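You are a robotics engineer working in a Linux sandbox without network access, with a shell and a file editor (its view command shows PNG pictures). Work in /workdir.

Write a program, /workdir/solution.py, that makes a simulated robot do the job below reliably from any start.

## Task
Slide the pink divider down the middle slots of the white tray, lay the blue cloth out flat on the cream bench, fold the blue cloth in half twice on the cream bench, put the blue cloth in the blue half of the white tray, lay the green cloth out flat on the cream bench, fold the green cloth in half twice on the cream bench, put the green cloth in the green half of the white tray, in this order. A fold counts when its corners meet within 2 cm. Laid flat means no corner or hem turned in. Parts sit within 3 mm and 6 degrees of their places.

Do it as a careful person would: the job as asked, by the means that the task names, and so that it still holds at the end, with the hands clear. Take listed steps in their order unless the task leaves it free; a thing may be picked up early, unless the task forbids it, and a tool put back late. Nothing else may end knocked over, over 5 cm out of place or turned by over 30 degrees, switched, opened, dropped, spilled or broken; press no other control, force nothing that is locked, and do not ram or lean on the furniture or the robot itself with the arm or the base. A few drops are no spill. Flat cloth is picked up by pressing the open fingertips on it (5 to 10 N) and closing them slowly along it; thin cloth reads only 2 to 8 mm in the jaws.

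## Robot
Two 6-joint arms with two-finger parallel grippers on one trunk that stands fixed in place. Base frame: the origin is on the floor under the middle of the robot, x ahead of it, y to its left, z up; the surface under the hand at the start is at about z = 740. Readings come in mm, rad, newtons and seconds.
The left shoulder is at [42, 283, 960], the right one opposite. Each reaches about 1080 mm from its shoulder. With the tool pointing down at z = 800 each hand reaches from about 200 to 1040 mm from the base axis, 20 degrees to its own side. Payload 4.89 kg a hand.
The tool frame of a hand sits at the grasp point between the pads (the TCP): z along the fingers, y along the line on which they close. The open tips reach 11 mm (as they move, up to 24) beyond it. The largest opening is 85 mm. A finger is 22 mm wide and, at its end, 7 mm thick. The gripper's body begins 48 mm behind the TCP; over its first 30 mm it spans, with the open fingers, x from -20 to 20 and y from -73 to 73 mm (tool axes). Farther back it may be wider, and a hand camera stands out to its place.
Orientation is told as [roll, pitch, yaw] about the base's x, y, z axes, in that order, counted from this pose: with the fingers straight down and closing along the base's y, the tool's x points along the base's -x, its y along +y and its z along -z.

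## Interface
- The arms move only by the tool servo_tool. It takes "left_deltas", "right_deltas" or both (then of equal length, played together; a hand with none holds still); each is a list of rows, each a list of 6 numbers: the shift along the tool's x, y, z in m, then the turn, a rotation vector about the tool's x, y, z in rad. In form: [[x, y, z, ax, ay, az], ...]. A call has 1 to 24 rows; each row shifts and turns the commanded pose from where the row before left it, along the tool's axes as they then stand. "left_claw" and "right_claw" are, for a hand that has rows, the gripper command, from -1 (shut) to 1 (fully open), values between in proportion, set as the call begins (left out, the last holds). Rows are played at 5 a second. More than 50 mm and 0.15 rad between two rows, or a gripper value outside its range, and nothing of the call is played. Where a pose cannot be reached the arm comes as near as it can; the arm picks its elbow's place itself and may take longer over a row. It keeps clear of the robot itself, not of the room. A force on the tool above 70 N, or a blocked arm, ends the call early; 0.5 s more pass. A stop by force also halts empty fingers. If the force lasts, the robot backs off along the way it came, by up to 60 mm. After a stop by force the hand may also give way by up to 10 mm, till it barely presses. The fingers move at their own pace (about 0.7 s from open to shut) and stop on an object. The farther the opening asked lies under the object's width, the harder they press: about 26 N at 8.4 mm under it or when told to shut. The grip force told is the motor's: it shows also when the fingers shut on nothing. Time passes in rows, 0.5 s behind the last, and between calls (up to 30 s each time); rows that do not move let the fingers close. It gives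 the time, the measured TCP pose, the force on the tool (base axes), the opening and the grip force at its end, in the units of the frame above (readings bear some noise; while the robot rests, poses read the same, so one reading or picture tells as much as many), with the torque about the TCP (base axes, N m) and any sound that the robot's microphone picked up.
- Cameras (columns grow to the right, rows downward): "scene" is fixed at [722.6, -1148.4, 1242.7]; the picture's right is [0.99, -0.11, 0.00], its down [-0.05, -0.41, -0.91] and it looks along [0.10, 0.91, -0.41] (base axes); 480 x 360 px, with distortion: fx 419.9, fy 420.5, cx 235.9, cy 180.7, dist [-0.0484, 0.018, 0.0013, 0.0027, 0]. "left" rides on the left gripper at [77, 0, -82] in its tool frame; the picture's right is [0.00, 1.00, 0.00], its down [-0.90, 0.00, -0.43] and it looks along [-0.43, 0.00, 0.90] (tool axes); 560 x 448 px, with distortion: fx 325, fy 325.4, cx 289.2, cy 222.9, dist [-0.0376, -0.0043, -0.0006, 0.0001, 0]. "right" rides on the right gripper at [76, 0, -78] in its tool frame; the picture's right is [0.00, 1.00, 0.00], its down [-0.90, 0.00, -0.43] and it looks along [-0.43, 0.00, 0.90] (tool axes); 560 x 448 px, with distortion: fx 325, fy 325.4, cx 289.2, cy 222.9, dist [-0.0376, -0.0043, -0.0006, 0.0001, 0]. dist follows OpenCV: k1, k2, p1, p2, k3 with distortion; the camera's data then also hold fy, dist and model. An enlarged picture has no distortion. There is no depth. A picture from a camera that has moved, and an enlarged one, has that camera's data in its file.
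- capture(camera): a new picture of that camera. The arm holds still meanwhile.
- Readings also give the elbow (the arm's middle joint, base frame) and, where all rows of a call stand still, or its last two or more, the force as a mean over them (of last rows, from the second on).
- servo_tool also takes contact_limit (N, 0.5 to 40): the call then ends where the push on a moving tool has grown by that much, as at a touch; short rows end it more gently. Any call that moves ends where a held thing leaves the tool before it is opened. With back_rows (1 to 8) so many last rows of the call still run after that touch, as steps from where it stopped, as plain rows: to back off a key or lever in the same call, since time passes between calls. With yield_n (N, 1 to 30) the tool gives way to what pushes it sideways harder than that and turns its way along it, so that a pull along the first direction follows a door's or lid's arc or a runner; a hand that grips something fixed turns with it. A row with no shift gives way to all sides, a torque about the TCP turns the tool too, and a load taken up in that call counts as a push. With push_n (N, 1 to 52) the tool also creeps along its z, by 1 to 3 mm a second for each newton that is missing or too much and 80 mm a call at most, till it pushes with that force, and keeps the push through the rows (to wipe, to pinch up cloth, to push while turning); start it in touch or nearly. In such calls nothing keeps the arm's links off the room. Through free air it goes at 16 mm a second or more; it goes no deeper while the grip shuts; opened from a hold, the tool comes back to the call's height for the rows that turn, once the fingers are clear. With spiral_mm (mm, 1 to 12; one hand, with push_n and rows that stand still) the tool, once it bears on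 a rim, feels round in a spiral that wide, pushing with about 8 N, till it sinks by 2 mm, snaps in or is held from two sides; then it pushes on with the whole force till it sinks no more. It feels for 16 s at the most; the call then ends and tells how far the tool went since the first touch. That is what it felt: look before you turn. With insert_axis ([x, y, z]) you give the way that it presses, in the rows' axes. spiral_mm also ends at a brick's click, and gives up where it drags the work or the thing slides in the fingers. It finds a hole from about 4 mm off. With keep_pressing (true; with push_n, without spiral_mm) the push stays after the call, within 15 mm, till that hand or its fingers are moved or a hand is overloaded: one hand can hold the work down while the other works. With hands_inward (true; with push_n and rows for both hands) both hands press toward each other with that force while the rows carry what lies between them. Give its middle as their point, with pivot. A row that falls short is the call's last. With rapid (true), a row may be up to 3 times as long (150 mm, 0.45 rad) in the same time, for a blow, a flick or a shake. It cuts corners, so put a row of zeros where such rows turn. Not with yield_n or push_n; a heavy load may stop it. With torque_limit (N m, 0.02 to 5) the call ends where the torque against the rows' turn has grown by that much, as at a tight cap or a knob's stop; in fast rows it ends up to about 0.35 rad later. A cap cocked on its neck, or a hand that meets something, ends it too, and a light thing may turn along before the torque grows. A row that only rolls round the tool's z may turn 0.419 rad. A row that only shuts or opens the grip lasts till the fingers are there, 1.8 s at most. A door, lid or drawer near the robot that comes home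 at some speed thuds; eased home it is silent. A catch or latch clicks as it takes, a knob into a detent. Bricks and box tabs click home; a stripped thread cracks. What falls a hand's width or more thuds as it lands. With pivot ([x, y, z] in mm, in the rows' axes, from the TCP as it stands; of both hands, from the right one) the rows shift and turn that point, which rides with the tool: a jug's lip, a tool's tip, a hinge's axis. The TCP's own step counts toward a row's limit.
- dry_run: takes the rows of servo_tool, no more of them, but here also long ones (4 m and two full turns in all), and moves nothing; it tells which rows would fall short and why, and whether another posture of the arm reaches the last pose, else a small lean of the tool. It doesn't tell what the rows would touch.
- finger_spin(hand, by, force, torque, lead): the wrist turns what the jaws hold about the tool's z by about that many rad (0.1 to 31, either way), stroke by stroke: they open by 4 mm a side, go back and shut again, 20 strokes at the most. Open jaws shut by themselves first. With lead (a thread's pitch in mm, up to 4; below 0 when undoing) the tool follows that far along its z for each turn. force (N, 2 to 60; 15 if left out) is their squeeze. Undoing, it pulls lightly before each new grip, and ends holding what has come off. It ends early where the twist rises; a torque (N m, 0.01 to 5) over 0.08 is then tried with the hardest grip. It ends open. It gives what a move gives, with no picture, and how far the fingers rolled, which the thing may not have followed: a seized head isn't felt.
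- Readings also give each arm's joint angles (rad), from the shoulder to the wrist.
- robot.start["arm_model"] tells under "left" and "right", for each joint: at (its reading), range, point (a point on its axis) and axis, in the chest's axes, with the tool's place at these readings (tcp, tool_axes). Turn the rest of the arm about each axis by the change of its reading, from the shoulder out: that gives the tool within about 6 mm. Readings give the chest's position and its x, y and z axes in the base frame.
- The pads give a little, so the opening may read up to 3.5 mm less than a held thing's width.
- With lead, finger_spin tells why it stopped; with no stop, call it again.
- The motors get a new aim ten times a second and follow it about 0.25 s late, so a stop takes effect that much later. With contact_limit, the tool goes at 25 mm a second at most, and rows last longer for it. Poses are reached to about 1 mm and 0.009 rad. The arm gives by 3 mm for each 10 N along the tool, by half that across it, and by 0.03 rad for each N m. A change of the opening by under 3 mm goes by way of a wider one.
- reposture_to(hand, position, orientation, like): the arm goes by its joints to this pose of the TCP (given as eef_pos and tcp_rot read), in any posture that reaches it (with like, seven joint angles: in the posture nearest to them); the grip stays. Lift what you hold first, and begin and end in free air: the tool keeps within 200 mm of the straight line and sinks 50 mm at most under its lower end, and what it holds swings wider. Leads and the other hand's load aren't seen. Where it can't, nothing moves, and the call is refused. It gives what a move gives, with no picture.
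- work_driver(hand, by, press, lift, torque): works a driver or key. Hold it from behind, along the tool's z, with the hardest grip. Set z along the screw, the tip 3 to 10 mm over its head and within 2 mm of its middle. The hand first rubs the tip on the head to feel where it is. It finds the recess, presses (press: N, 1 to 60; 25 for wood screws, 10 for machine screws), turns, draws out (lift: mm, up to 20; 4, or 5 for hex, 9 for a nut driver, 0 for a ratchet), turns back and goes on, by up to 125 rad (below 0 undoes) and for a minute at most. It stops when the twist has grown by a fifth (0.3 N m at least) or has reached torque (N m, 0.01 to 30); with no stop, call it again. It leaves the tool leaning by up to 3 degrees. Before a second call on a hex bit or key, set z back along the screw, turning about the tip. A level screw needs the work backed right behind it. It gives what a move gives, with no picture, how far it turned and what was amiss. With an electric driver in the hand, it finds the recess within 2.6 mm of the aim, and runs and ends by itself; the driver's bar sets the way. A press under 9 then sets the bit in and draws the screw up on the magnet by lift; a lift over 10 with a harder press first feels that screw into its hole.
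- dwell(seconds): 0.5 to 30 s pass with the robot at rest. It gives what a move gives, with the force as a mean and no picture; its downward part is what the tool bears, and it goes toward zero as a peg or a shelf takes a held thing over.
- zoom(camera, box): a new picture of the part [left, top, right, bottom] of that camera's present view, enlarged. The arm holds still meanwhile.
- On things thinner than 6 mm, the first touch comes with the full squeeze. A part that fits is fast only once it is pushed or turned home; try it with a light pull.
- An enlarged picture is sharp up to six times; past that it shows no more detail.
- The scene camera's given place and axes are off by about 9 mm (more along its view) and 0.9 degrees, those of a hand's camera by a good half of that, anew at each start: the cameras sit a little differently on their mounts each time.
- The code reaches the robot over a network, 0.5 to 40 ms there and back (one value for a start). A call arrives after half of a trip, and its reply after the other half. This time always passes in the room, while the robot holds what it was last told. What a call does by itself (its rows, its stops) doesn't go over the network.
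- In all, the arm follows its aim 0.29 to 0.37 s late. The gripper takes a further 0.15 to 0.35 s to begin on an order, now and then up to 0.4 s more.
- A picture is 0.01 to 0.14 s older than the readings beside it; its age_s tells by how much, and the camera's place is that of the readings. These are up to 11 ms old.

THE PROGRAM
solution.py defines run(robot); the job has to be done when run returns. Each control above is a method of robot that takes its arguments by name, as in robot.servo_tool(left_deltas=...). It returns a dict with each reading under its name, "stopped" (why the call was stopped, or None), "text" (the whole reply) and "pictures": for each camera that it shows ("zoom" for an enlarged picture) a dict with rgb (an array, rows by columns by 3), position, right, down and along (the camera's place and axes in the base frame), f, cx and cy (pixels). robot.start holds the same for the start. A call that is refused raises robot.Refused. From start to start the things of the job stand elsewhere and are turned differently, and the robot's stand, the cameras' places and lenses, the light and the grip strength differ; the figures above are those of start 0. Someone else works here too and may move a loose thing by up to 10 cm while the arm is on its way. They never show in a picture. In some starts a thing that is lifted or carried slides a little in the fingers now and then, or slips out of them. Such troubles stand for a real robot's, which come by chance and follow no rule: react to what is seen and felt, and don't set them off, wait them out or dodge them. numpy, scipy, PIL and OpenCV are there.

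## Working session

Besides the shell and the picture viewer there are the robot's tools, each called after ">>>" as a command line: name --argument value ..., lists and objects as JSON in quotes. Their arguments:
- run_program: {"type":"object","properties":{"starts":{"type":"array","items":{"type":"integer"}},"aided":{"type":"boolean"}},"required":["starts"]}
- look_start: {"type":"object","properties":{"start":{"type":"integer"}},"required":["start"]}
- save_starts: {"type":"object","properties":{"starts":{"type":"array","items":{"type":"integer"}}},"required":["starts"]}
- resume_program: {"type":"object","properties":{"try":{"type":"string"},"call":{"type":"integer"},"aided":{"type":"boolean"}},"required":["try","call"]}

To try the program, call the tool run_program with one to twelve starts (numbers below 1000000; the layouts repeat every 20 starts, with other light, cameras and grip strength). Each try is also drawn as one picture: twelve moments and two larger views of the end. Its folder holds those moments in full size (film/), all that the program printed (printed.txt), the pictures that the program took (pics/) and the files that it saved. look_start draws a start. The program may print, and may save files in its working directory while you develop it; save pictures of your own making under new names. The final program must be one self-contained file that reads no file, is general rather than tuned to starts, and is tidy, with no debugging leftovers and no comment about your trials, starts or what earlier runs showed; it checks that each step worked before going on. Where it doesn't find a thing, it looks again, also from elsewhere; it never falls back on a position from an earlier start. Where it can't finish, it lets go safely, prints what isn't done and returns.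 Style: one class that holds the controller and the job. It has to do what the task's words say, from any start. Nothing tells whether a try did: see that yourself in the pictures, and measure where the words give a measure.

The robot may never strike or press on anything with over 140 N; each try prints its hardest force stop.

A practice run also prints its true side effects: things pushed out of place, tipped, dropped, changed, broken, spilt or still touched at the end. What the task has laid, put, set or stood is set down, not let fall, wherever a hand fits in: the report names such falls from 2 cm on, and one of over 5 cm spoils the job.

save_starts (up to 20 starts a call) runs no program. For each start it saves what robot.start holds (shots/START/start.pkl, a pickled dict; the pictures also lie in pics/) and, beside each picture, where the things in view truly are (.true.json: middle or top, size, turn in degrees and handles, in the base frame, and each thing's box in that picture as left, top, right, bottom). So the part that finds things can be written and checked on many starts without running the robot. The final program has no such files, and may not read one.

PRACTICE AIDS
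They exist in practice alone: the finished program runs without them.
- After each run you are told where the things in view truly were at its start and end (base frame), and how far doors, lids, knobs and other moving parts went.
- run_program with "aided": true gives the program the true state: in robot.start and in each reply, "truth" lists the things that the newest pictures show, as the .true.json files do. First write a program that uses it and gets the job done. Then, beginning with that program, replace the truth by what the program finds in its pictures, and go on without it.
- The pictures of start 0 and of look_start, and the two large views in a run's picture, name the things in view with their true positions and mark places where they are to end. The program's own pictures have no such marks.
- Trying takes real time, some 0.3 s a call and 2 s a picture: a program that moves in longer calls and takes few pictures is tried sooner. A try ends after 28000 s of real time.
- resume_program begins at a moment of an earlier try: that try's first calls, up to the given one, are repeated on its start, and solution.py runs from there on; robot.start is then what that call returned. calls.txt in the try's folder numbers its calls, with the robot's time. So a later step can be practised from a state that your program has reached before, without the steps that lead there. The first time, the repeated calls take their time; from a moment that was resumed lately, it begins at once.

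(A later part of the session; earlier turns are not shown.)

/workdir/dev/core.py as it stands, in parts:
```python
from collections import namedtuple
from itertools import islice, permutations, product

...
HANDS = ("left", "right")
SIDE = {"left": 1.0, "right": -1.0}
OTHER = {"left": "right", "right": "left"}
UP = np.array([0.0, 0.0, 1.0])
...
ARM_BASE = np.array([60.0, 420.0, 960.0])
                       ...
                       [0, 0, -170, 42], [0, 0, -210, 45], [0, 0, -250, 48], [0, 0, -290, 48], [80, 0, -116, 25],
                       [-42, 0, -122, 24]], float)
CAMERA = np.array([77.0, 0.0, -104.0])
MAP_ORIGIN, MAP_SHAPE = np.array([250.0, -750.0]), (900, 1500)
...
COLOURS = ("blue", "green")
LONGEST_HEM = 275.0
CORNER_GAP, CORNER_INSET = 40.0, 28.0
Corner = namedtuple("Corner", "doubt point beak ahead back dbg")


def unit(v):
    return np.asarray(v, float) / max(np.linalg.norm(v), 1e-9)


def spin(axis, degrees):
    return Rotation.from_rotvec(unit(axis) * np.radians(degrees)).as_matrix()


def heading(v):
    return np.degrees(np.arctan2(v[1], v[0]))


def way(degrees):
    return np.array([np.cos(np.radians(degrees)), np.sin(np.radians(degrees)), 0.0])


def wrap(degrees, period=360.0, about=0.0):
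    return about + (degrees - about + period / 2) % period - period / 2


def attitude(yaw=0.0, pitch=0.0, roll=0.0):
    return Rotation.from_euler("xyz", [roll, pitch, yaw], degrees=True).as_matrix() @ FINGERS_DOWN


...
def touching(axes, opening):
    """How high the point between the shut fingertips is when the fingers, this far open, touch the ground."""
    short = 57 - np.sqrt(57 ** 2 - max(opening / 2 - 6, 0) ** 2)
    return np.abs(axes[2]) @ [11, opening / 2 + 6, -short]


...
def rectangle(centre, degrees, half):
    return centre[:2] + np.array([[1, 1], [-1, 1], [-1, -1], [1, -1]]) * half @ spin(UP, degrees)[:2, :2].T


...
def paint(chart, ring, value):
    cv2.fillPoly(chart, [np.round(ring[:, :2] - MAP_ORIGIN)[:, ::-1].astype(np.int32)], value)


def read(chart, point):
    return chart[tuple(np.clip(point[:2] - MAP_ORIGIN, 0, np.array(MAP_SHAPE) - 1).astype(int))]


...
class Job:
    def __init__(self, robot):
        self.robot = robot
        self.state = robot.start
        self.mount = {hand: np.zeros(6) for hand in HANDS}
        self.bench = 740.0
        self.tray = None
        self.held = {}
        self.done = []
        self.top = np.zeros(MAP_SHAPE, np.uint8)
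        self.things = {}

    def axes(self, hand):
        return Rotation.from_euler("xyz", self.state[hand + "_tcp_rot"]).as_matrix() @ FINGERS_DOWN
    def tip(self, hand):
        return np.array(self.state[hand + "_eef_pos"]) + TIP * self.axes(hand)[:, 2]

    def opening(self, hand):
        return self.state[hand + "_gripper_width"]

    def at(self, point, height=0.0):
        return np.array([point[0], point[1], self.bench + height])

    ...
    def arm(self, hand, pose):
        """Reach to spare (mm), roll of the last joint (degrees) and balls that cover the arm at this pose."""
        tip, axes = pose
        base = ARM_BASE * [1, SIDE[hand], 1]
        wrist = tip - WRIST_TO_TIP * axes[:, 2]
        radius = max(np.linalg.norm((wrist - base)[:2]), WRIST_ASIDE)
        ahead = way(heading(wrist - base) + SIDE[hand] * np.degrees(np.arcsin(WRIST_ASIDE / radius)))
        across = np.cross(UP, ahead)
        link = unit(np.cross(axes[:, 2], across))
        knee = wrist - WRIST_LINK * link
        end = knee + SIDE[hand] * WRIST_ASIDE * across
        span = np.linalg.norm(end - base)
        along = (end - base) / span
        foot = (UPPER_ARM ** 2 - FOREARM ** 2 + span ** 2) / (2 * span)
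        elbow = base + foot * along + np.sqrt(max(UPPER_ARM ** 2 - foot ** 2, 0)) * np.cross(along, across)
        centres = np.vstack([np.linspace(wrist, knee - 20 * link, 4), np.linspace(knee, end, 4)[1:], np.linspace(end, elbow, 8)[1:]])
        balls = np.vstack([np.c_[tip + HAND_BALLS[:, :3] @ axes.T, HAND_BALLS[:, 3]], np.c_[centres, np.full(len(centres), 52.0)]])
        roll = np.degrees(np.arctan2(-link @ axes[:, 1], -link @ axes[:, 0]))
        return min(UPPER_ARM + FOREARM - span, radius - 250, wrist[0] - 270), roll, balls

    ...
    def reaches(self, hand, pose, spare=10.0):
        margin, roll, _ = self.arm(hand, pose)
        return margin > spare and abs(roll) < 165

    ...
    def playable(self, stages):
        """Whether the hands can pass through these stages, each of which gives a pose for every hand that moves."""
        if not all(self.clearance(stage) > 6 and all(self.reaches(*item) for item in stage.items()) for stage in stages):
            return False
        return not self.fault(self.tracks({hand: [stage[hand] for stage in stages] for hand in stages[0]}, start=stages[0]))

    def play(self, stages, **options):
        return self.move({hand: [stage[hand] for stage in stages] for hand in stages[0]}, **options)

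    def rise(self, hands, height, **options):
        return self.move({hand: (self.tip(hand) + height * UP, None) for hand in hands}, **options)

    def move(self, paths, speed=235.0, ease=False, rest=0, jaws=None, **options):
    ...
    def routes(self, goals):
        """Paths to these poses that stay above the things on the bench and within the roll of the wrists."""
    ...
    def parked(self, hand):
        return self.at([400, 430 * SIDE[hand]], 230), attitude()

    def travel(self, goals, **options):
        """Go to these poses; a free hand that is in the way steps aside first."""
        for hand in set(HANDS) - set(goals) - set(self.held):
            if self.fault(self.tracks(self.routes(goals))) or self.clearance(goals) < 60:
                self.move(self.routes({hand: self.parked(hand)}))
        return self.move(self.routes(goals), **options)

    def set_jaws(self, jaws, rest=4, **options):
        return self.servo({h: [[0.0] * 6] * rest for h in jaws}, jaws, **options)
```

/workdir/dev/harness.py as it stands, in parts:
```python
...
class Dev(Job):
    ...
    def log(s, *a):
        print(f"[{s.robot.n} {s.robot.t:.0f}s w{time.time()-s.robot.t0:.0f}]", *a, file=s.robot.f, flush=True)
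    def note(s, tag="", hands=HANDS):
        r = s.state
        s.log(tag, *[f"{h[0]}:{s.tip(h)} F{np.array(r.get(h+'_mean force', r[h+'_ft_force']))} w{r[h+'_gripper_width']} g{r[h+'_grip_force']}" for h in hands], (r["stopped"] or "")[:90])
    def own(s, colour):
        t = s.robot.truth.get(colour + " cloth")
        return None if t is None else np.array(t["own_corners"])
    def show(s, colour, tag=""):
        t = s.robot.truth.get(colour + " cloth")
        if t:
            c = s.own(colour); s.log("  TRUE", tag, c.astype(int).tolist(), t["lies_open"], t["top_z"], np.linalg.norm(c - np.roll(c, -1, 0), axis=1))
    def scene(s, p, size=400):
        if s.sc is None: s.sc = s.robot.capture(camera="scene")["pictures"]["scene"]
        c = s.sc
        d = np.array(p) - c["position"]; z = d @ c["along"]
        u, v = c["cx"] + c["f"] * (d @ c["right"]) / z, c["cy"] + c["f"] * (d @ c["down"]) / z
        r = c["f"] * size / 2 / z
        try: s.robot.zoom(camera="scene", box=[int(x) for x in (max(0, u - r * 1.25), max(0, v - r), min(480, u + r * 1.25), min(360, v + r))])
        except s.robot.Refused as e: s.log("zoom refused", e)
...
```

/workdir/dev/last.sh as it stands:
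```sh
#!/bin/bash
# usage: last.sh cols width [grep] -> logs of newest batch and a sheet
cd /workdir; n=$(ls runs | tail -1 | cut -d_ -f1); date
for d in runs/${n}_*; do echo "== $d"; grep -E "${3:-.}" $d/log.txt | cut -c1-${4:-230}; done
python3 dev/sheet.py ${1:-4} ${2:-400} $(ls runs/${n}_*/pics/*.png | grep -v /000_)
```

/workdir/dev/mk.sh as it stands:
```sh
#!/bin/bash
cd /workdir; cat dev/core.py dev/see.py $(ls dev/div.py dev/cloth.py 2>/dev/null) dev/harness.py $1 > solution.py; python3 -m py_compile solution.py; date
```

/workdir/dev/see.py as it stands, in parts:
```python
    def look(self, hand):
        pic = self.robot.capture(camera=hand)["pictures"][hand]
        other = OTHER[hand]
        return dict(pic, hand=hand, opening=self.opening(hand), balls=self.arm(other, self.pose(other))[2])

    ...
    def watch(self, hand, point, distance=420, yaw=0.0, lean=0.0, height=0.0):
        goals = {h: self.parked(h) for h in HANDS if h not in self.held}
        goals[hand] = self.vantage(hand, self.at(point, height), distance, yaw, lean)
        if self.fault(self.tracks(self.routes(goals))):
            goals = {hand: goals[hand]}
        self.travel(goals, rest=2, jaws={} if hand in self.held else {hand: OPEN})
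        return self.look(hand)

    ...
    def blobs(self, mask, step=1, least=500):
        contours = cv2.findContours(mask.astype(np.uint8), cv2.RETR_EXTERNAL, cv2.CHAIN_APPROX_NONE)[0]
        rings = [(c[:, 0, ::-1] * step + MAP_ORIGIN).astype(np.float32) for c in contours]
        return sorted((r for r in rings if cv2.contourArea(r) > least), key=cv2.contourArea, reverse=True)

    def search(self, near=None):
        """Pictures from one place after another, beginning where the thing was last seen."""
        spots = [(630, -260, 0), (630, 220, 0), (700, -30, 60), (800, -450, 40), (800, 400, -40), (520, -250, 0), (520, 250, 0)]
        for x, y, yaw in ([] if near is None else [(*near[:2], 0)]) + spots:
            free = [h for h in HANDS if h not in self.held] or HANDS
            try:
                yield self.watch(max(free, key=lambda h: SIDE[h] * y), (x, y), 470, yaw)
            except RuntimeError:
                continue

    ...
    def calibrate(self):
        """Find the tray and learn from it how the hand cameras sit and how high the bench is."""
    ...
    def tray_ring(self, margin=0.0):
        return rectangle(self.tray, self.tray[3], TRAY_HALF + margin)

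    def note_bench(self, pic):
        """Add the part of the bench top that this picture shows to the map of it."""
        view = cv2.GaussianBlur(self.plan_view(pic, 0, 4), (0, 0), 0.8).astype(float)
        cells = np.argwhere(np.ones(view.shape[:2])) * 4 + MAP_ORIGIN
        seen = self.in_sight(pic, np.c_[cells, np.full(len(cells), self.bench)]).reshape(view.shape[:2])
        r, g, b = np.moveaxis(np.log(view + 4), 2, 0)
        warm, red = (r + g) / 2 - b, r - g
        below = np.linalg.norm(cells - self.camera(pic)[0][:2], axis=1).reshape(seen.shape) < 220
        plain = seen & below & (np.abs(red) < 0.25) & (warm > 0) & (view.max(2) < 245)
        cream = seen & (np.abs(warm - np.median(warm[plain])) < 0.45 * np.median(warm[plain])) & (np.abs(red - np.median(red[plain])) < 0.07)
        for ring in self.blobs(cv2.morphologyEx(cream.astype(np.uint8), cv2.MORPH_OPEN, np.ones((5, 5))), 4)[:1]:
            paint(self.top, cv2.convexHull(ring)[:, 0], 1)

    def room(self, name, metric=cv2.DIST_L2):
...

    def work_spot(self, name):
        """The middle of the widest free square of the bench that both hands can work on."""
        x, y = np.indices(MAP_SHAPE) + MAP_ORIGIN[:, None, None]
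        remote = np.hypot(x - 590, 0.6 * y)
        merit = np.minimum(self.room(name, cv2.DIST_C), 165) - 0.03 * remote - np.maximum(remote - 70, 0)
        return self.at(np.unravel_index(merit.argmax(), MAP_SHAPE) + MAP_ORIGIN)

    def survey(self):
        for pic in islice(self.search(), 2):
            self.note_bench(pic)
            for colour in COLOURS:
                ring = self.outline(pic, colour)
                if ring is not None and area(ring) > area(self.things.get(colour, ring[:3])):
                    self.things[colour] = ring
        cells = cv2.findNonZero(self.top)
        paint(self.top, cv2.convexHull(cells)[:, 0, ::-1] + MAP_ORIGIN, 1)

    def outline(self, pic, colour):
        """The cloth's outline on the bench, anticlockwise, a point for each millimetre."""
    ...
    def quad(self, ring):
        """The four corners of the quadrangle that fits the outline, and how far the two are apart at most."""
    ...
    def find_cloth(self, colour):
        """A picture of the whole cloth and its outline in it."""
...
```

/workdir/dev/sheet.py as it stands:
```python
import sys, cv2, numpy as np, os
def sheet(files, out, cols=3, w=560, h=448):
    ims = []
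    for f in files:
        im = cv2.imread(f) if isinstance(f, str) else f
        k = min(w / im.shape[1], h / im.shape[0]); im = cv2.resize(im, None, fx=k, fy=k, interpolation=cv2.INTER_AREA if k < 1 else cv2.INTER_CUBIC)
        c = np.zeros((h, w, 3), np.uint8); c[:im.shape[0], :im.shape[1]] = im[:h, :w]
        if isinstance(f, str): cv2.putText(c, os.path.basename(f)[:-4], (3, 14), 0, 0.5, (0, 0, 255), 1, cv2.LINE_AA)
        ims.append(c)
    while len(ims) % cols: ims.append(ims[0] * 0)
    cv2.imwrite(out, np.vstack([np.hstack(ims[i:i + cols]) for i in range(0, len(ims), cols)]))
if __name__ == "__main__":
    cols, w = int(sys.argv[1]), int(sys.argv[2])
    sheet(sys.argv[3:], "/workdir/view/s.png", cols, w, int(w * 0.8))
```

>>> run_program --starts '[0,1,2,3]' --aided true

```text
start 0: the program ran to its end; ended at 14 s after 7 calls; force stops 0; side effects: none; picture: runs/022_start0/film.png
truly, at the start (base frame, mm): pink divider middle [882.0, -98.0, 769.0], turned -117.0 degrees; blue cloth middle [591.0, 192.0, 758.0], its own corners [[541.0, 289.0, 742.0], [538.0, 195.0, 741.0], [585.0, 93.0, 741.0], [669.0, 233.0, 742.0]], 31% lying open; cream bench top [768.0, -76.0, 740.0], turned -90.0 degrees; blue half of the white tray top [582.0, -386.0, 743.0], turned -90.0 degrees; green cloth middle [808.0, 244.0, 755.0], its own corners [[793.0, 214.0, 745.0], [809.0, 119.0, 741.0], [855.0, 172.0, 741.0], [855.0, 356.0, 741.0]], 37% lying open; green half of the white tray top [774.0, -386.0, 743.0], turned -90.0 degrees; white cloth tray middle [678.0, -386.0, 758.0], turned -90.0 degrees
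truly, at the end (base frame, mm): pink divider middle [882.0, -98.0, 769.0], turned -117.0 degrees; blue cloth middle [591.0, 192.0, 758.0], its own corners [[541.0, 289.0, 742.0], [538.0, 195.0, 741.0], [585.0, 93.0, 741.0], [669.0, 233.0, 742.0]], 31% lying open; cream bench top [768.0, -76.0, 740.0], turned -90.0 degrees; blue half of the white tray top [582.0, -386.0, 743.0], turned -90.0 degrees; green cloth middle [808.0, 244.0, 755.0], its own corners [[793.0, 214.0, 745.0], [809.0, 119.0, 741.0], [855.0, 172.0, 741.0], [855.0, 356.0, 741.0]], 37% lying open; green half of the white tray top [774.0, -386.0, 743.0], turned -90.0 degrees; wooden stand middle [882.0, -98.0, 749.0], turned -117.0 degrees; white cloth tray middle [678.0, -386.0, 758.0], turned -90.0 degrees

start 1: the program ran to its end; ended at 16 s after 7 calls; force stops 0; side effects: none; picture: runs/022_start1/film.png
truly, at the start (base frame, mm): pink divider middle [885.0, -176.0, 769.0], turned -54.0 degrees; blue cloth middle [591.0, 192.0, 758.0], its own corners [[541.0, 289.0, 742.0], [538.0, 195.0, 741.0], [585.0, 93.0, 741.0], [669.0, 233.0, 742.0]], 31% lying open; cream bench top [768.0, -76.0, 740.0], turned -90.0 degrees; blue half of the white tray top [582.0, -386.0, 743.0], turned -90.0 degrees; green cloth middle [808.0, 244.0, 755.0], its own corners [[793.0, 214.0, 745.0], [809.0, 119.0, 741.0], [855.0, 172.0, 741.0], [855.0, 356.0, 741.0]], 37% lying open; green half of the white tray top [774.0, -386.0, 743.0], turned -90.0 degrees; white cloth tray middle [678.0, -386.0, 758.0], turned -90.0 degrees; wooden stand middle [885.0, -176.0, 749.0], turned -54.0 degrees
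truly, at the end (base frame, mm): pink divider middle [885.0, -176.0, 769.0], turned -54.0 degrees; blue cloth middle [591.0, 192.0, 758.0], its own corners [[541.0, 289.0, 742.0], [538.0, 195.0, 741.0], [585.0, 93.0, 741.0], [669.0, 233.0, 742.0]], 31% lying open; cream bench top [768.0, -76.0, 740.0], turned -90.0 degrees; blue half of the white tray top [582.0, -386.0, 743.0], turned -90.0 degrees; green cloth middle [808.0, 244.0, 755.0], its own corners [[793.0, 214.0, 745.0], [809.0, 119.0, 741.0], [855.0, 172.0, 741.0], [855.0, 356.0, 741.0]], 37% lying open; green half of the white tray top [774.0, -386.0, 743.0], turned -90.0 degrees; wooden stand middle [885.0, -176.0, 749.0], turned -54.0 degrees; white cloth tray middle [678.0, -386.0, 758.0], turned -90.0 degrees

start 2: the program ran to its end; ended at 14 s after 7 calls; force stops 0; side effects: none; picture: runs/022_start2/film.png
truly, at the start (base frame, mm): pink divider middle [886.0, -69.0, 769.0], turned -53.0 degrees; blue cloth middle [591.0, 192.0, 758.0], its own corners [[541.0, 289.0, 742.0], [538.0, 195.0, 741.0], [585.0, 93.0, 741.0], [669.0, 233.0, 742.0]], 31% lying open; cream bench top [768.0, -76.0, 740.0], turned -90.0 degrees; blue half of the white tray top [582.0, -386.0, 743.0], turned -90.0 degrees; green cloth middle [808.0, 244.0, 755.0], its own corners [[793.0, 214.0, 745.0], [809.0, 119.0, 741.0], [855.0, 172.0, 741.0], [855.0, 356.0, 741.0]], 37% lying open; green half of the white tray top [774.0, -386.0, 743.0], turned -90.0 degrees; white cloth tray middle [678.0, -386.0, 758.0], turned -90.0 degrees
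truly, at the end (base frame, mm): pink divider middle [886.0, -69.0, 769.0], turned -53.0 degrees; blue cloth middle [591.0, 192.0, 758.0], its own corners [[541.0, 289.0, 742.0], [538.0, 195.0, 741.0], [585.0, 93.0, 741.0], [669.0, 233.0, 742.0]], 31% lying open; cream bench top [768.0, -76.0, 740.0], turned -90.0 degrees; blue half of the white tray top [582.0, -386.0, 743.0], turned -90.0 degrees; green cloth middle [808.0, 244.0, 755.0], its own corners [[793.0, 214.0, 745.0], [809.0, 119.0, 741.0], [855.0, 172.0, 741.0], [855.0, 356.0, 741.0]], 37% lying open; green half of the white tray top [774.0, -386.0, 743.0], turned -90.0 degrees; wooden stand middle [886.0, -69.0, 749.0], turned -53.0 degrees; white cloth tray middle [678.0, -386.0, 758.0], turned -90.0 degrees

start 3: the program ran to its end; ended at 15 s after 7 calls; force stops 0; side effects: none; picture: runs/022_start3/film.png
truly, at the start (base frame, mm): pink divider middle [910.0, -86.0, 769.0], turned -82.0 degrees; blue cloth middle [591.0, 192.0, 758.0], its own corners [[541.0, 290.0, 742.0], [538.0, 196.0, 741.0], [584.0, 94.0, 741.0], [669.0, 233.0, 742.0]], 31% lying open; cream bench top [768.0, -76.0, 740.0], turned -90.0 degrees; blue half of the white tray top [582.0, -386.0, 743.0], turned -90.0 degrees; green cloth middle [808.0, 245.0, 755.0], its own corners [[793.0, 214.0, 745.0], [809.0, 119.0, 741.0], [855.0, 172.0, 741.0], [855.0, 357.0, 741.0]], 37% lying open; green half of the white tray top [774.0, -386.0, 743.0], turned -90.0 degrees; white cloth tray middle [678.0, -386.0, 758.0], turned -90.0 degrees; wooden stand middle [910.0, -86.0, 749.0], turned -82.0 degrees; orange club t-shirt middle [671.0, 648.0, 785.0], its own corners (two of the hem, then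 the upper outer ends) [[630.0, 577.0, 742.0], [656.0, 616.0, 741.0], [789.0, 590.0, 745.0], [702.0, 583.0, 744.0]], the middle of its top edge [697.0, 646.0, 841.0], 14% lying open
truly, at the end (base frame, mm): pink divider middle [910.0, -86.0, 769.0], turned -82.0 degrees; blue cloth middle [591.0, 192.0, 758.0], its own corners [[541.0, 290.0, 742.0], [538.0, 196.0, 741.0], [584.0, 94.0, 741.0], [669.0, 233.0, 742.0]], 31% lying open; cream bench top [768.0, -76.0, 740.0], turned -90.0 degrees; green cloth middle [808.0, 245.0, 755.0], its own corners [[793.0, 214.0, 745.0], [809.0, 119.0, 741.0], [855.0, 172.0, 741.0], [855.0, 357.0, 741.0]], 37% lying open; wooden stand middle [910.0, -86.0, 749.0], turned -82.0 degrees; white cloth tray middle [678.0, -386.0, 758.0], turned -90.0 degrees
```

```bash
cd /workdir; dev/last.sh 4 400 . 420
```

```text
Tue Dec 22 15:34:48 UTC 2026
== runs/022_start0
[3 8s w10] 90 0 105.43371001387268 -25.701867788849306 time_s: 8.3 left_eef_pos: [610.7, 4.4, 813.1] left_tcp_rot: [0.0, -0.005, -1.569] left_ft_force: [-0.3, 1.1, -0.3] left_wrist_torque: [-0.05, 0.0, -0.01] left_gripper_width: 85.2 left_grip_force: 0.0 left_joint angles: [0.45, 0.672, 0.0, 1.552, 2.225, 1.566, -1.119] left_elbow: [294.9, 298.8, 1291.2
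[3 8s w10]  l:[610.7   4.3 789.1] F[-0.3  1.1 -0.3] w85.2 g0.0 r:[ 611.  -101.2  789.6] F[-0.9 -1.3 -0.6] w85.3 g0.1 stopped in row 18 (left hand): the force on the tool changed by as much as was asked (hand
[6 14s w18] 90 5 86.10743505825043 -23.581980538213855 time_s: 14.4 left_eef_pos: [611.9, -5.9, 813.3] left_tcp_rot: [0.0, -0.091, -1.572] left_ft_force: [0.0, -0.5, 0.7] left_wrist_torque: [0.03, 0.01, -0.01] left_gripper_width: 85.2 left_grip_force: 0.1 left_joint angles: [0.435, 0.668, 0.0, 1.571, 2.278, 1.489, -1.136] left_elbow: [299.5, 302.0, 1294
[6 14s w18]  l:[611.9  -8.1 789.4] F[ 0.  -0.5  0.7] w85.2 g0.1 r:[610.3 -94.2 788.4] F[-0.6  0.5  0.1] w85.3 g0.1 stopped in row 24 (left hand): the force on the tool changed by as much as was asked (hand
== runs/022_start1
[3 9s w11] 45 0 106.63531054871562 -25.694628309317793 time_s: 9.4 left_eef_pos: [647.5, -12.3, 813.3] left_tcp_rot: [-0.005, 0.005, -2.356] left_ft_force: [0.2, -0.2, -0.3] left_wrist_torque: [-0.01, -0.01, 0.01] left_gripper_width: 85.1 left_grip_force: 0.0 left_joint angles: [0.452, 0.752, 0.0, 1.4, 2.147, 1.576, -1.904] left_elbow: [320.2, 288.3, 12
[3 9s w11]  l:[647.5 -12.1 789.3] F[ 0.2 -0.2 -0.3] w85.1 g0.0 r:[571.8 -87.3 789.9] F[ 0.3 -0.2 -0.2] w85.0 g0.0 stopped in row 19 (left hand): the force on the tool changed by as much as was asked (hand
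[6 16s w20] 45 5 86.67309723275785 -23.28068225935894 time_s: 15.6 left_eef_pos: [641.7, -17.2, 813.6] left_tcp_rot: [0.003, -0.094, -2.356] left_ft_force: [-0.3, 0.2, 0.6] left_wrist_torque: [-0.03, 0.02, 0.01] left_gripper_width: 85.1 left_grip_force: 0.0 left_joint angles: [0.429, 0.749, 0.0, 1.398, 2.117, 1.482, -1.929] left_elbow: [319.4, 291.5, 1
[6 16s w20]  l:[640.2 -18.8 789.7] F[-0.3  0.2  0.6] w85.1 g0.0 r:[579.5 -80.7 789.2] F[-0.7 -0.4  0.5] w85.0 g0.1 stopped in row 23 (left hand): the force on the tool changed by as much as was asked (hand
== runs/022_start2
[3 10s w12] 0 0 190.41725236963165 -16.536663727000004 time_s: 10.4 left_eef_pos: [514.4, -50.8, 814.7] left_tcp_rot: [0.0, 0.0, 0.0] left_ft_force: [0.2, 0.4, -0.7] left_wrist_torque: [-0.03, 0.03, -0.04] left_gripper_width: 85.4 left_grip_force: 0.2 left_joint angles: [0.597, 0.604, 0.0, 1.67, 2.272, 1.571, 0.597] left_elbow: [255.2, 279.2, 1307.9] ri
[3 10s w12]  l:[514.4 -50.8 790.7] F[ 0.2  0.4 -0.7] w85.4 g0.2 r:[704.8 -49.9 788.3] F[0.2 0.7 0.1] w85.3 g0.0 stopped in row 19 (left hand): the arm was blocked (arm near the other arm); the commanded
[6 14s w18] 0 5 139.522026666439 -21.16299195102235 time_s: 13.8 left_eef_pos: [537.8, -49.9, 813.9] left_tcp_rot: [0.0, -0.084, 0.0] left_ft_force: [-0.3, 0.8, -0.8] left_wrist_torque: [-0.02, 0.02, -0.02] left_gripper_width: 85.4 left_grip_force: 0.1 left_joint angles: [0.593, 0.62, 0.0, 1.669, 2.358, 1.618, 0.592] left_elbow: [260.2, 275.6, 1304.1
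[6 14s w18]  l:[539.8 -49.9 790. ] F[-0.3  0.8 -0.8] w85.4 g0.1 r:[679.3 -50.1 789.4] F[-0.1  0.  -1. ] w85.3 g0.0 stopped in row 10 (left hand): the arm was blocked (hand on the other arm); the commanded 
== runs/022_start3
[3 9s w11] 20 0 127.37416230802624 -20.734318539457348 time_s: 8.7 left_eef_pos: [549.3, -29.2, 814.7] left_tcp_rot: [0.0, 0.0, -0.349] left_ft_force: [0.6, 0.4, -0.1] left_wrist_torque: [0.0, -0.01, -0.01] left_gripper_width: 85.5 left_grip_force: 0.0 left_joint angles: [0.539, 0.621, 0.0, 1.637, 2.26, 1.571, 0.19] left_elbow: [271.1, 285.2, 1303.1] ri
[3 9s w11]  l:[549.3 -29.2 790.7] F[ 0.6  0.4 -0.1] w85.5 g0.0 r:[669.4 -71.6 791.3] F[-0.1 -0.7 -0.4] w85.1 g0.1 stopped in row 14 (left hand): the arm was blocked (arm near the other arm); the commanded
[6 15s w19] 20 5 86.25361160550311 -23.223531427715375 time_s: 14.7 left_eef_pos: [568.1, -34.0, 813.6] left_tcp_rot: [0.002, -0.091, -0.349] left_ft_force: [-0.4, -0.6, 0.4] left_wrist_torque: [-0.04, -0.12, 0.02] left_gripper_width: 85.5 left_grip_force: 0.0 left_joint angles: [0.539, 0.634, 0.0, 1.649, 2.372, 1.59, 0.188] left_elbow: [271.5, 282.8, 1
[6 15s w19]  l:[570.2 -34.7 789.7] F[-0.4 -0.6  0.4] w85.5 g0.0 r:[651.1 -64.7 789.3] F[ 0.9 -0.6 -0.1] w85.1 g0.0 stopped in row 23 (left hand): the force on the tool changed by as much as was asked (hand
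```

View /workdir/view/s.png

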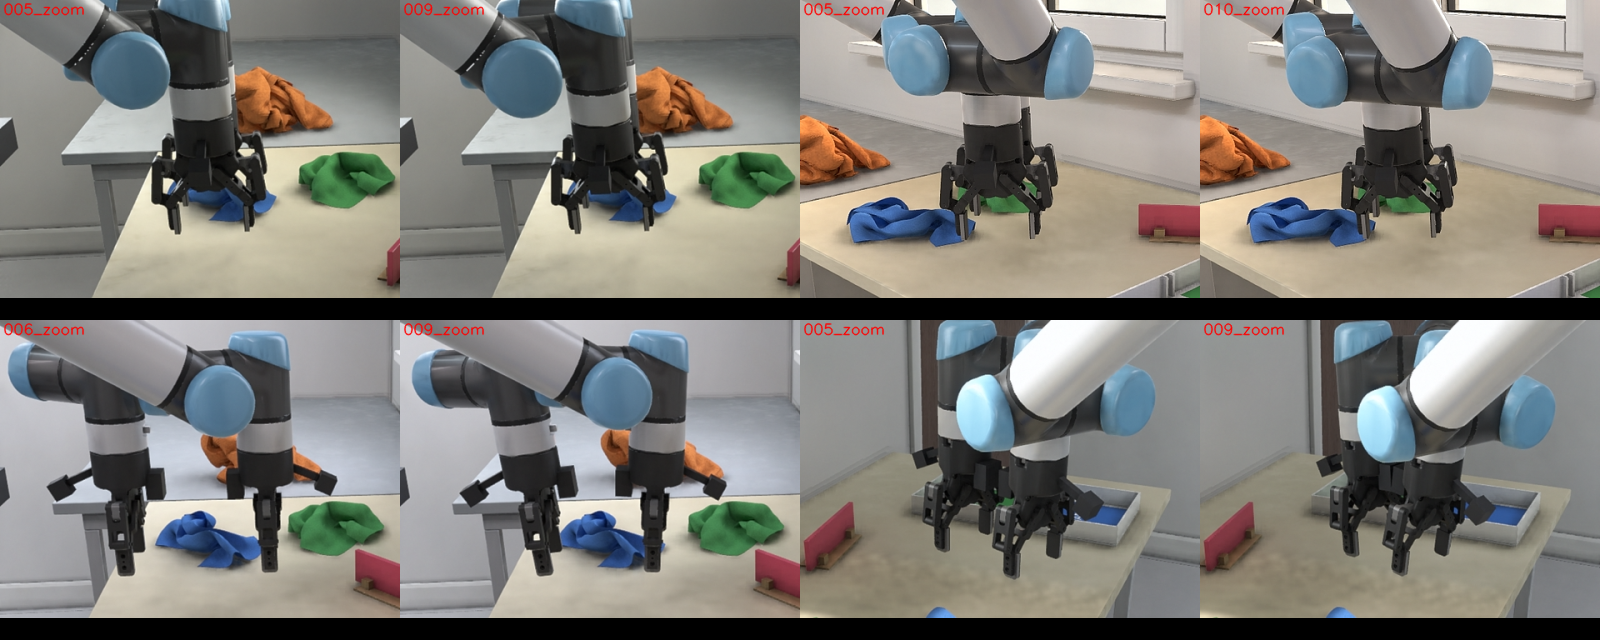

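```bash
cd /workdir; python3 - <<'E'
import re
p='dev/core.py'; s=open(p).read()
s=s.replace("[-42, 0, -122, 24]], float)","[-29, 0, -118, 24]], float)")
s=s.replace("np.full(len(centres), 52.0)","np.full(len(centres), 49.0)")
s=s.replace("CORNER_GAP, CORNER_INSET = 40.0, 28.0\n","CORNER_GAP, CORNER_INSET = 40.0, 28.0\nCLOTH_IN_JAWS = 0.85\n")
open(p,'w').write(s)
p='dev/see.py'; s=open(p).read()
s=s.replace("spots = [(630, -260, 0), (630, 220, 0), (700, -30, 60)","spots = [(630, -260, 0), (630, 220, 0), (700, -30, 60)")
s=s.replace('''        for ring in self.blobs(cv2.morphologyEx(cream.astype(np.uint8), cv2.MORPH_OPEN, np.ones((5, 5))), 4)[:1]:
            paint(self.top, cv2.convexHull(ring)[:, 0], 1)
''','''        for ring in self.blobs(cv2.morphologyEx(cream.astype(np.uint8), cv2.MORPH_OPEN, np.ones((5, 5))), 4)[:1]:
            paint(self.top, ring, 1)
''')
s=s.replace('''        for pic in islice(self.search(), 2):
            self.note_bench(pic)
''','''        """Map the bench top and the cloths on it."""
        for hand, spot in (("right", (540, -130)), ("left", (540, 200)), ("left", (730, 220))):
            pic = self.watch(hand, spot, 470)
            self.note_bench(pic)
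''')
s=s.replace('''        cells = cv2.findNonZero(self.top)
''','''        for ring in [self.tray_ring(), *self.things.values()]:
            paint(self.top, ring, 1)
        cells = cv2.findNonZero(self.top)
''')
s=s.replace('''    def work_spot(self, name):
        """The middle of the widest free square of the bench that both hands can work on."""
        x, y = np.indices(MAP_SHAPE) + MAP_ORIGIN[:, None, None]
        remote = np.hypot(x - 590, 0.6 * y)
        merit = np.minimum(self.room(name, cv2.DIST_C), 165) - 0.03 * remote - np.maximum(remote - 70, 0)
''','''    def work_spot(self, name, half_depth=165, half_width=165):
        """The middle of a free patch of the bench, as nearly of this size as can be, that both hands can work on."""
        x, y = np.indices(MAP_SHAPE) + MAP_ORIGIN[:, None, None]
        remote = np.hypot(x - 590, 0.6 * y)
        room = minimum_filter1d(self.room(name, cv2.DIST_C), 2 * (half_width - half_depth) + 1, axis=1)
        merit = np.minimum(room, half_depth) - 0.03 * remote - np.maximum(remote - 70, 0)
''')
open(p,'w').write(s)
E
cat > dev/cloth.py <<'E'
    def pressing(self, grips, gap, height=0.0):
        return {hand: (self.at(point, touching(axes, gap) + height), axes) for hand, (point, axes) in grips.items()}

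    def pinch(self, grips, gap):
        """Press the open fingertips on the cloth and close them along it."""
        self.move(self.pressing(grips, gap, 14), jaws=dict.fromkeys(grips, gap), speed=100)
        self.move(self.pressing(grips, gap), contact_limit=5)
        self.set_jaws(dict.fromkeys(grips, gap), rest=2, push_n=7)
        self.set_jaws(dict.fromkeys(grips, 4.5), rest=3, push_n=7)
        self.set_jaws(dict.fromkeys(grips, 0), rest=1)
        self.held.update(dict.fromkeys(grips, "cloth"))
        self.note("pinched", grips)

    def carry(self, stages, **options):
        if not self.play(stages, **options) or min(map(self.opening, stages[0])) < CLOTH_IN_JAWS:
            self.note("lost", stages[0])
            raise RuntimeError("the cloth slipped from the fingers")

    def let_go(self, width=30):
        hands, self.held = list(self.held), {}
        if hands:
            self.set_jaws(dict.fromkeys(hands, width), rest=1)
            self.rise(hands, 60)

    def put_down(self, colour):
        """Lower onto the bench whatever the hands still hold of the cloth, and let go."""
        for hand in [hand for hand in self.held if self.opening(hand) < CLOTH_IN_JAWS]:
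            del self.held[hand]
        if len(self.held) == 2:
            del self.held["right"]
            self.set_jaws({"right": 30}, rest=1)
        for hand in self.held:
            if self.tip(hand)[2] > self.bench + 45:
                with suppress(RuntimeError):
                    self.trail(colour, hand)
        self.let_go()

    def corner_grip(self, corner):
        return corner.point - CORNER_INSET * corner.beak, attitude(heading(-corner.beak))

    def pinch_corner(self, colour, hand, corner):
        """Look at the corner from close by, and pinch a ridge along its diagonal."""
        self.travel(self.pressing({hand: self.corner_grip(corner)}, CORNER_GAP, 80), jaws={hand: CORNER_GAP}, rest=2)
        pic = self.look(hand)
        ring = self.outline(pic, colour)
        near = [] if ring is None else [c for c in self.corners(pic, ring) if np.linalg.norm(c.point - corner.point) < 28 and c.beak @ corner.beak > 0.85]
        if not near:
            raise RuntimeError("the corner is no longer there")
        self.log(" corner", hand, near[0].point[:2], round(near[0].doubt, 1), np.array(near[0].dbg), "moved", near[0].point[:2] - corner.point[:2], "TRUE", self.true_corner(colour, near[0].point))
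        grip = self.corner_grip(near[0])
        self.pinch({hand: grip if self.reaches(hand, grip) else (grip[0], self.axes(hand))}, CORNER_GAP)

    def hoisted(self, hand, point, height, axes):
        """The pose this high above the point, or as much nearer to the arm's base as it has to be."""
        point = self.at(point, height)
        inward = unit((ARM_BASE * [1, SIDE[hand], 1] - point) * [1, 1, 0])
        return point + inward * max(30 - self.arm(hand, (point, axes))[0], 0), axes

    def trail(self, colour, hand):
        """Let the cloth hang from the held corner, then draw it out along the bench."""
        onward = way(90 * SIDE[hand])
        middle = self.work_spot(colour, 125, 215)
        axes = attitude(heading(-onward))
        self.travel({OTHER[hand]: self.parked(OTHER[hand])})
        self.carry([{hand: (self.tip(hand) + 40 * UP, None)}, {hand: self.hoisted(hand, self.things[colour].mean(0), 400, self.axes(hand))}], ease=True)
        self.carry([{hand: pose} for pose in self.routes({hand: self.hoisted(hand, middle - 220 * onward, 400, axes)})[hand]], ease=True, rest=3)
        self.carry([{hand: (middle + run * onward + height * UP, axes)} for run, height in ((-150, 310), (140, 45), (180, 15))], speed=160)

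    def hem_grips(self, corners):
        """The likeliest two ends of one hem, each with the hand that is to take it."""
        choices = []
        for a, b in permutations(corners, 2):
            hem = b.point - a.point
            askew = wrap(heading(a.ahead) - heading(hem)) ** 2 + wrap(heading(b.back) - heading(-hem)) ** 2
            length = np.linalg.norm(hem)
            doubt = a.doubt + b.doubt + askew / 20 ** 2 + (max(235 - length, 0) / 30) ** 2
            for grips in ({"left": a, "right": b}, {"left": b, "right": a}):
                poses = {hand: self.corner_grip(corner) for hand, corner in grips.items()}
                if doubt < 9 and length < LONGEST_HEM + 12 and self.playable([poses]):
                    choices.append((doubt + self.dice.uniform(0, 0.5) - (poses["left"][0] - poses["right"][0])[1] / 400, grips))
        return min(choices, key=lambda choice: choice[0])[1] if choices else None

    def take_hem(self, colour, grips):
        first, second = sorted(grips, key=lambda hand: -grips[hand].doubt)
        self.pinch_corner(colour, first, grips[first])
        slack = 18 * unit(grips[second].point - grips[first].point)
        self.carry([{first: (self.tip(first) + 15 * UP, None)}, {first: (self.tip(first) + 25 * UP + slack, None)}], speed=80)
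        self.pinch_corner(colour, second, grips[second])

    def take_first_corner(self, colour, corners):
        choices = [(c.doubt + self.dice.uniform(0, 1) - SIDE[hand] * c.point[1] / 400, hand, c) for c in corners for hand in HANDS
                   if self.reaches(hand, self.corner_grip(c), 25)]
        if not choices:
            raise RuntimeError("no corner is within reach")
        _, hand, corner = min(choices, key=lambda choice: choice[0])
        self.pinch_corner(colour, hand, corner)
        self.trail(colour, hand)

    def take_second_corner(self, colour):
        """The corners next to the held one lie at the shoulders of the drawn-out cloth, a hem's length from the grip."""
        holder, = self.held
        hand, grip = OTHER[holder], self.at(self.tip(holder))
        pic = self.watch(hand, grip - 230 * self.axes(holder)[:, 0], 380, 60 * SIDE[holder])
        ring = self.outline(pic, colour)
        if ring is None:
            raise RuntimeError("the cloth was lost from sight")
        self.things[colour] = ring
        length = np.linalg.norm(ring - grip, axis=1).max()
        choices = []
        self.show(colour, f"kite {length:.0f}")
        for corner in self.corners(pic, ring):
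            share = np.linalg.norm(corner.point - grip) / length
            self.log("   cand", corner.point[:2], round(share, 2), round(corner.doubt, 1), np.array(corner.dbg), self.true_corner(colour, corner.point))
            if share > 0.5 and self.playable([{hand: self.corner_grip(corner)}]):
                choices.append((np.sqrt(corner.doubt) + ((share - 0.68) / 0.1) ** 2, corner))
        if not choices:
            raise RuntimeError("no second corner shows")
        self.pinch_corner(colour, hand, min(choices, key=lambda choice: choice[0])[1])

    def spread(self, colour):
        """Lift the cloth by the two held corners, pull the hem taut, and draw the cloth out on the bench."""
        def stage(middle, height, width, turn=0.0):
            beaks = {hand: spin(UP, turn) @ (onward + SIDE[hand] * way(90)) for hand in HANDS}
            return {hand: (self.at(middle, height) + SIDE[hand] * width / 2 * way(90 + turn), attitude(heading(-beaks[hand]))) for hand in HANDS}

        hem, here = self.tip("left") - self.tip("right"), self.things[colour].mean(0)
        width, turn = np.linalg.norm(hem), wrap(heading(hem) - 90)
        onward = way(0) * np.sign(sum(self.axes(hand)[:, 0] for hand in HANDS) @ way(turn))
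        spot = self.work_spot(colour)
        start = next(spot - run * onward for run in range(175, -100, -15) if self.playable([stage(spot - run * onward, 315, width)]))
        raised = {hand: (self.at(self.tip(hand), 70), self.axes(hand)) for hand in HANDS}
        ways = ([raised, stage(over, 250, width, 0.7 * turn), stage(start, 315, width)] for over in np.linspace(here, spot, 4))
        self.carry(next(stages for stages in ways if self.playable(stages)), ease=True)
        self.move(stage(start, 315, 345), speed=12, contact_limit=2)
        width = np.linalg.norm(self.tip("left") - self.tip("right")) - 4
        self.note(f"taut {width:.0f}"); self.scene(self.at(start, 180), 400)
        end = spot + (min(width, 210) / 2 + 12) * onward
        self.carry([stage(start + 12 * onward, 275, width), stage(end - 30 * onward, 30, width), stage(end + 4 * onward, 8, width)], speed=130)
        self.move(stage(end, -0.5, width), speed=25)
        self.move(stage(end + 5 * onward, 1, width + 10), jaws=dict.fromkeys(HANDS, CORNER_GAP), speed=30, rest=2)
        self.held = {}
        self.rise(HANDS, 60)

    def flat_corners(self, ring):
        """The corners of the cloth if it lies open and flat."""
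        corners, misfit = self.quad(ring)
        sides = np.linalg.norm(corners - np.roll(corners, 1, 0), axis=1)
        diagonals = np.linalg.norm(corners[:2] - corners[2:], axis=1)
        self.log("quad", sides, diagonals, round(misfit, 1))
        return corners if misfit < 7 and sides.min() > 0.85 * LONGEST_HEM and np.ptp(sides) < 11 and np.ptp(diagonals) < 14 else None

    def flatten(self, colour):
        for _ in range(12):
            pic, ring = self.find_cloth(colour)
            self.show(colour, "look")
            flat = self.flat_corners(ring)
            if flat is not None:
                return flat
            corners = self.corners(pic, ring)
            for c in corners[:6]: self.log("   cand", c.point[:2], round(c.doubt, 1), np.array(c.dbg), self.true_corner(colour, c.point))
            try:
                grips = self.hem_grips(corners)
                if grips:
                    self.take_hem(colour, grips)
                else:
                    self.take_first_corner(colour, corners)
                    self.take_second_corner(colour)
                self.spread(colour)
            except (RuntimeError, StopIteration) as trouble:
                self.log("TROUBLE", repr(trouble))
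                self.put_down(colour)
        raise RuntimeError(f"the {colour} cloth would not lie flat")

E
python3 - <<'E'
p='/workdir/dev/core.py'; s=open(p).read()
s=s.replace("from itertools import islice, permutations, product","from contextlib import suppress\nfrom itertools import permutations, product")
s=s.replace("        self.things = {}\n","        self.things = {}\n        self.dice = np.random.default_rng(0)\n")
open(p,'w').write(s)
p='/workdir/dev/harness.py'; s=open(p).read()
s=s.replace("    def scene(s, p","""    def true_corner(s, colour, p):
        c = s.own(colour)
        if c is None: return ""
        d = np.linalg.norm(c[:, :2] - p[:2], axis=1); return f"c{d.argmin()}:{d.min():.0f}"
    def quick(s):
        f = f"/workdir/cals/{s.no}.pkl"
        s.calibrate(); pickle.dump((s.mount, s.tray, s.bench), open("cal.pkl", "wb"))
        t = s.robot.truth["pink divider"]; s.things["stand"] = rectangle(np.array(t["centre"]), t["yaw"], np.array([89, 25]))
        s.survey(); cv2.imwrite("top.png", s.top * 255)
    def scene(s, p""")
open(p,'w').write(s)
E
cat > dev/f4.py <<'E'
def main(s):
    s.quick()
    col = COLOURS[s.no % 2]
    s.log(s.work_spot(col), s.work_spot(col, 125, 215))
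    s.flatten(col)
E
sed -i 's/for _ in range(12):/for _ in range(5):/' dev/cloth.py
dev/mk.sh dev/f4.py; grep -h "^\[" runs/021_start101/log.txt | head -3; ls runs/021_start101
```

```text
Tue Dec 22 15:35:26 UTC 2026
[14 25s w46] [ 678.17 -386.11  743.58    0.08   96.44   80.29   79.28]
[20 33s w62] divider [ 885.7 -175.9  768.2] 125.45036044422663 [-0.5 -0.2 57.3] 0.29868656133200444 0.28884297895916866
[22 36s w68] moved [-0.2 -0.2 -0. ] 0.39919585888821585
cal.pkl
calls.txt
film
film.png
log.txt
pics
printed.txt
rec.pkl
solution.py
```

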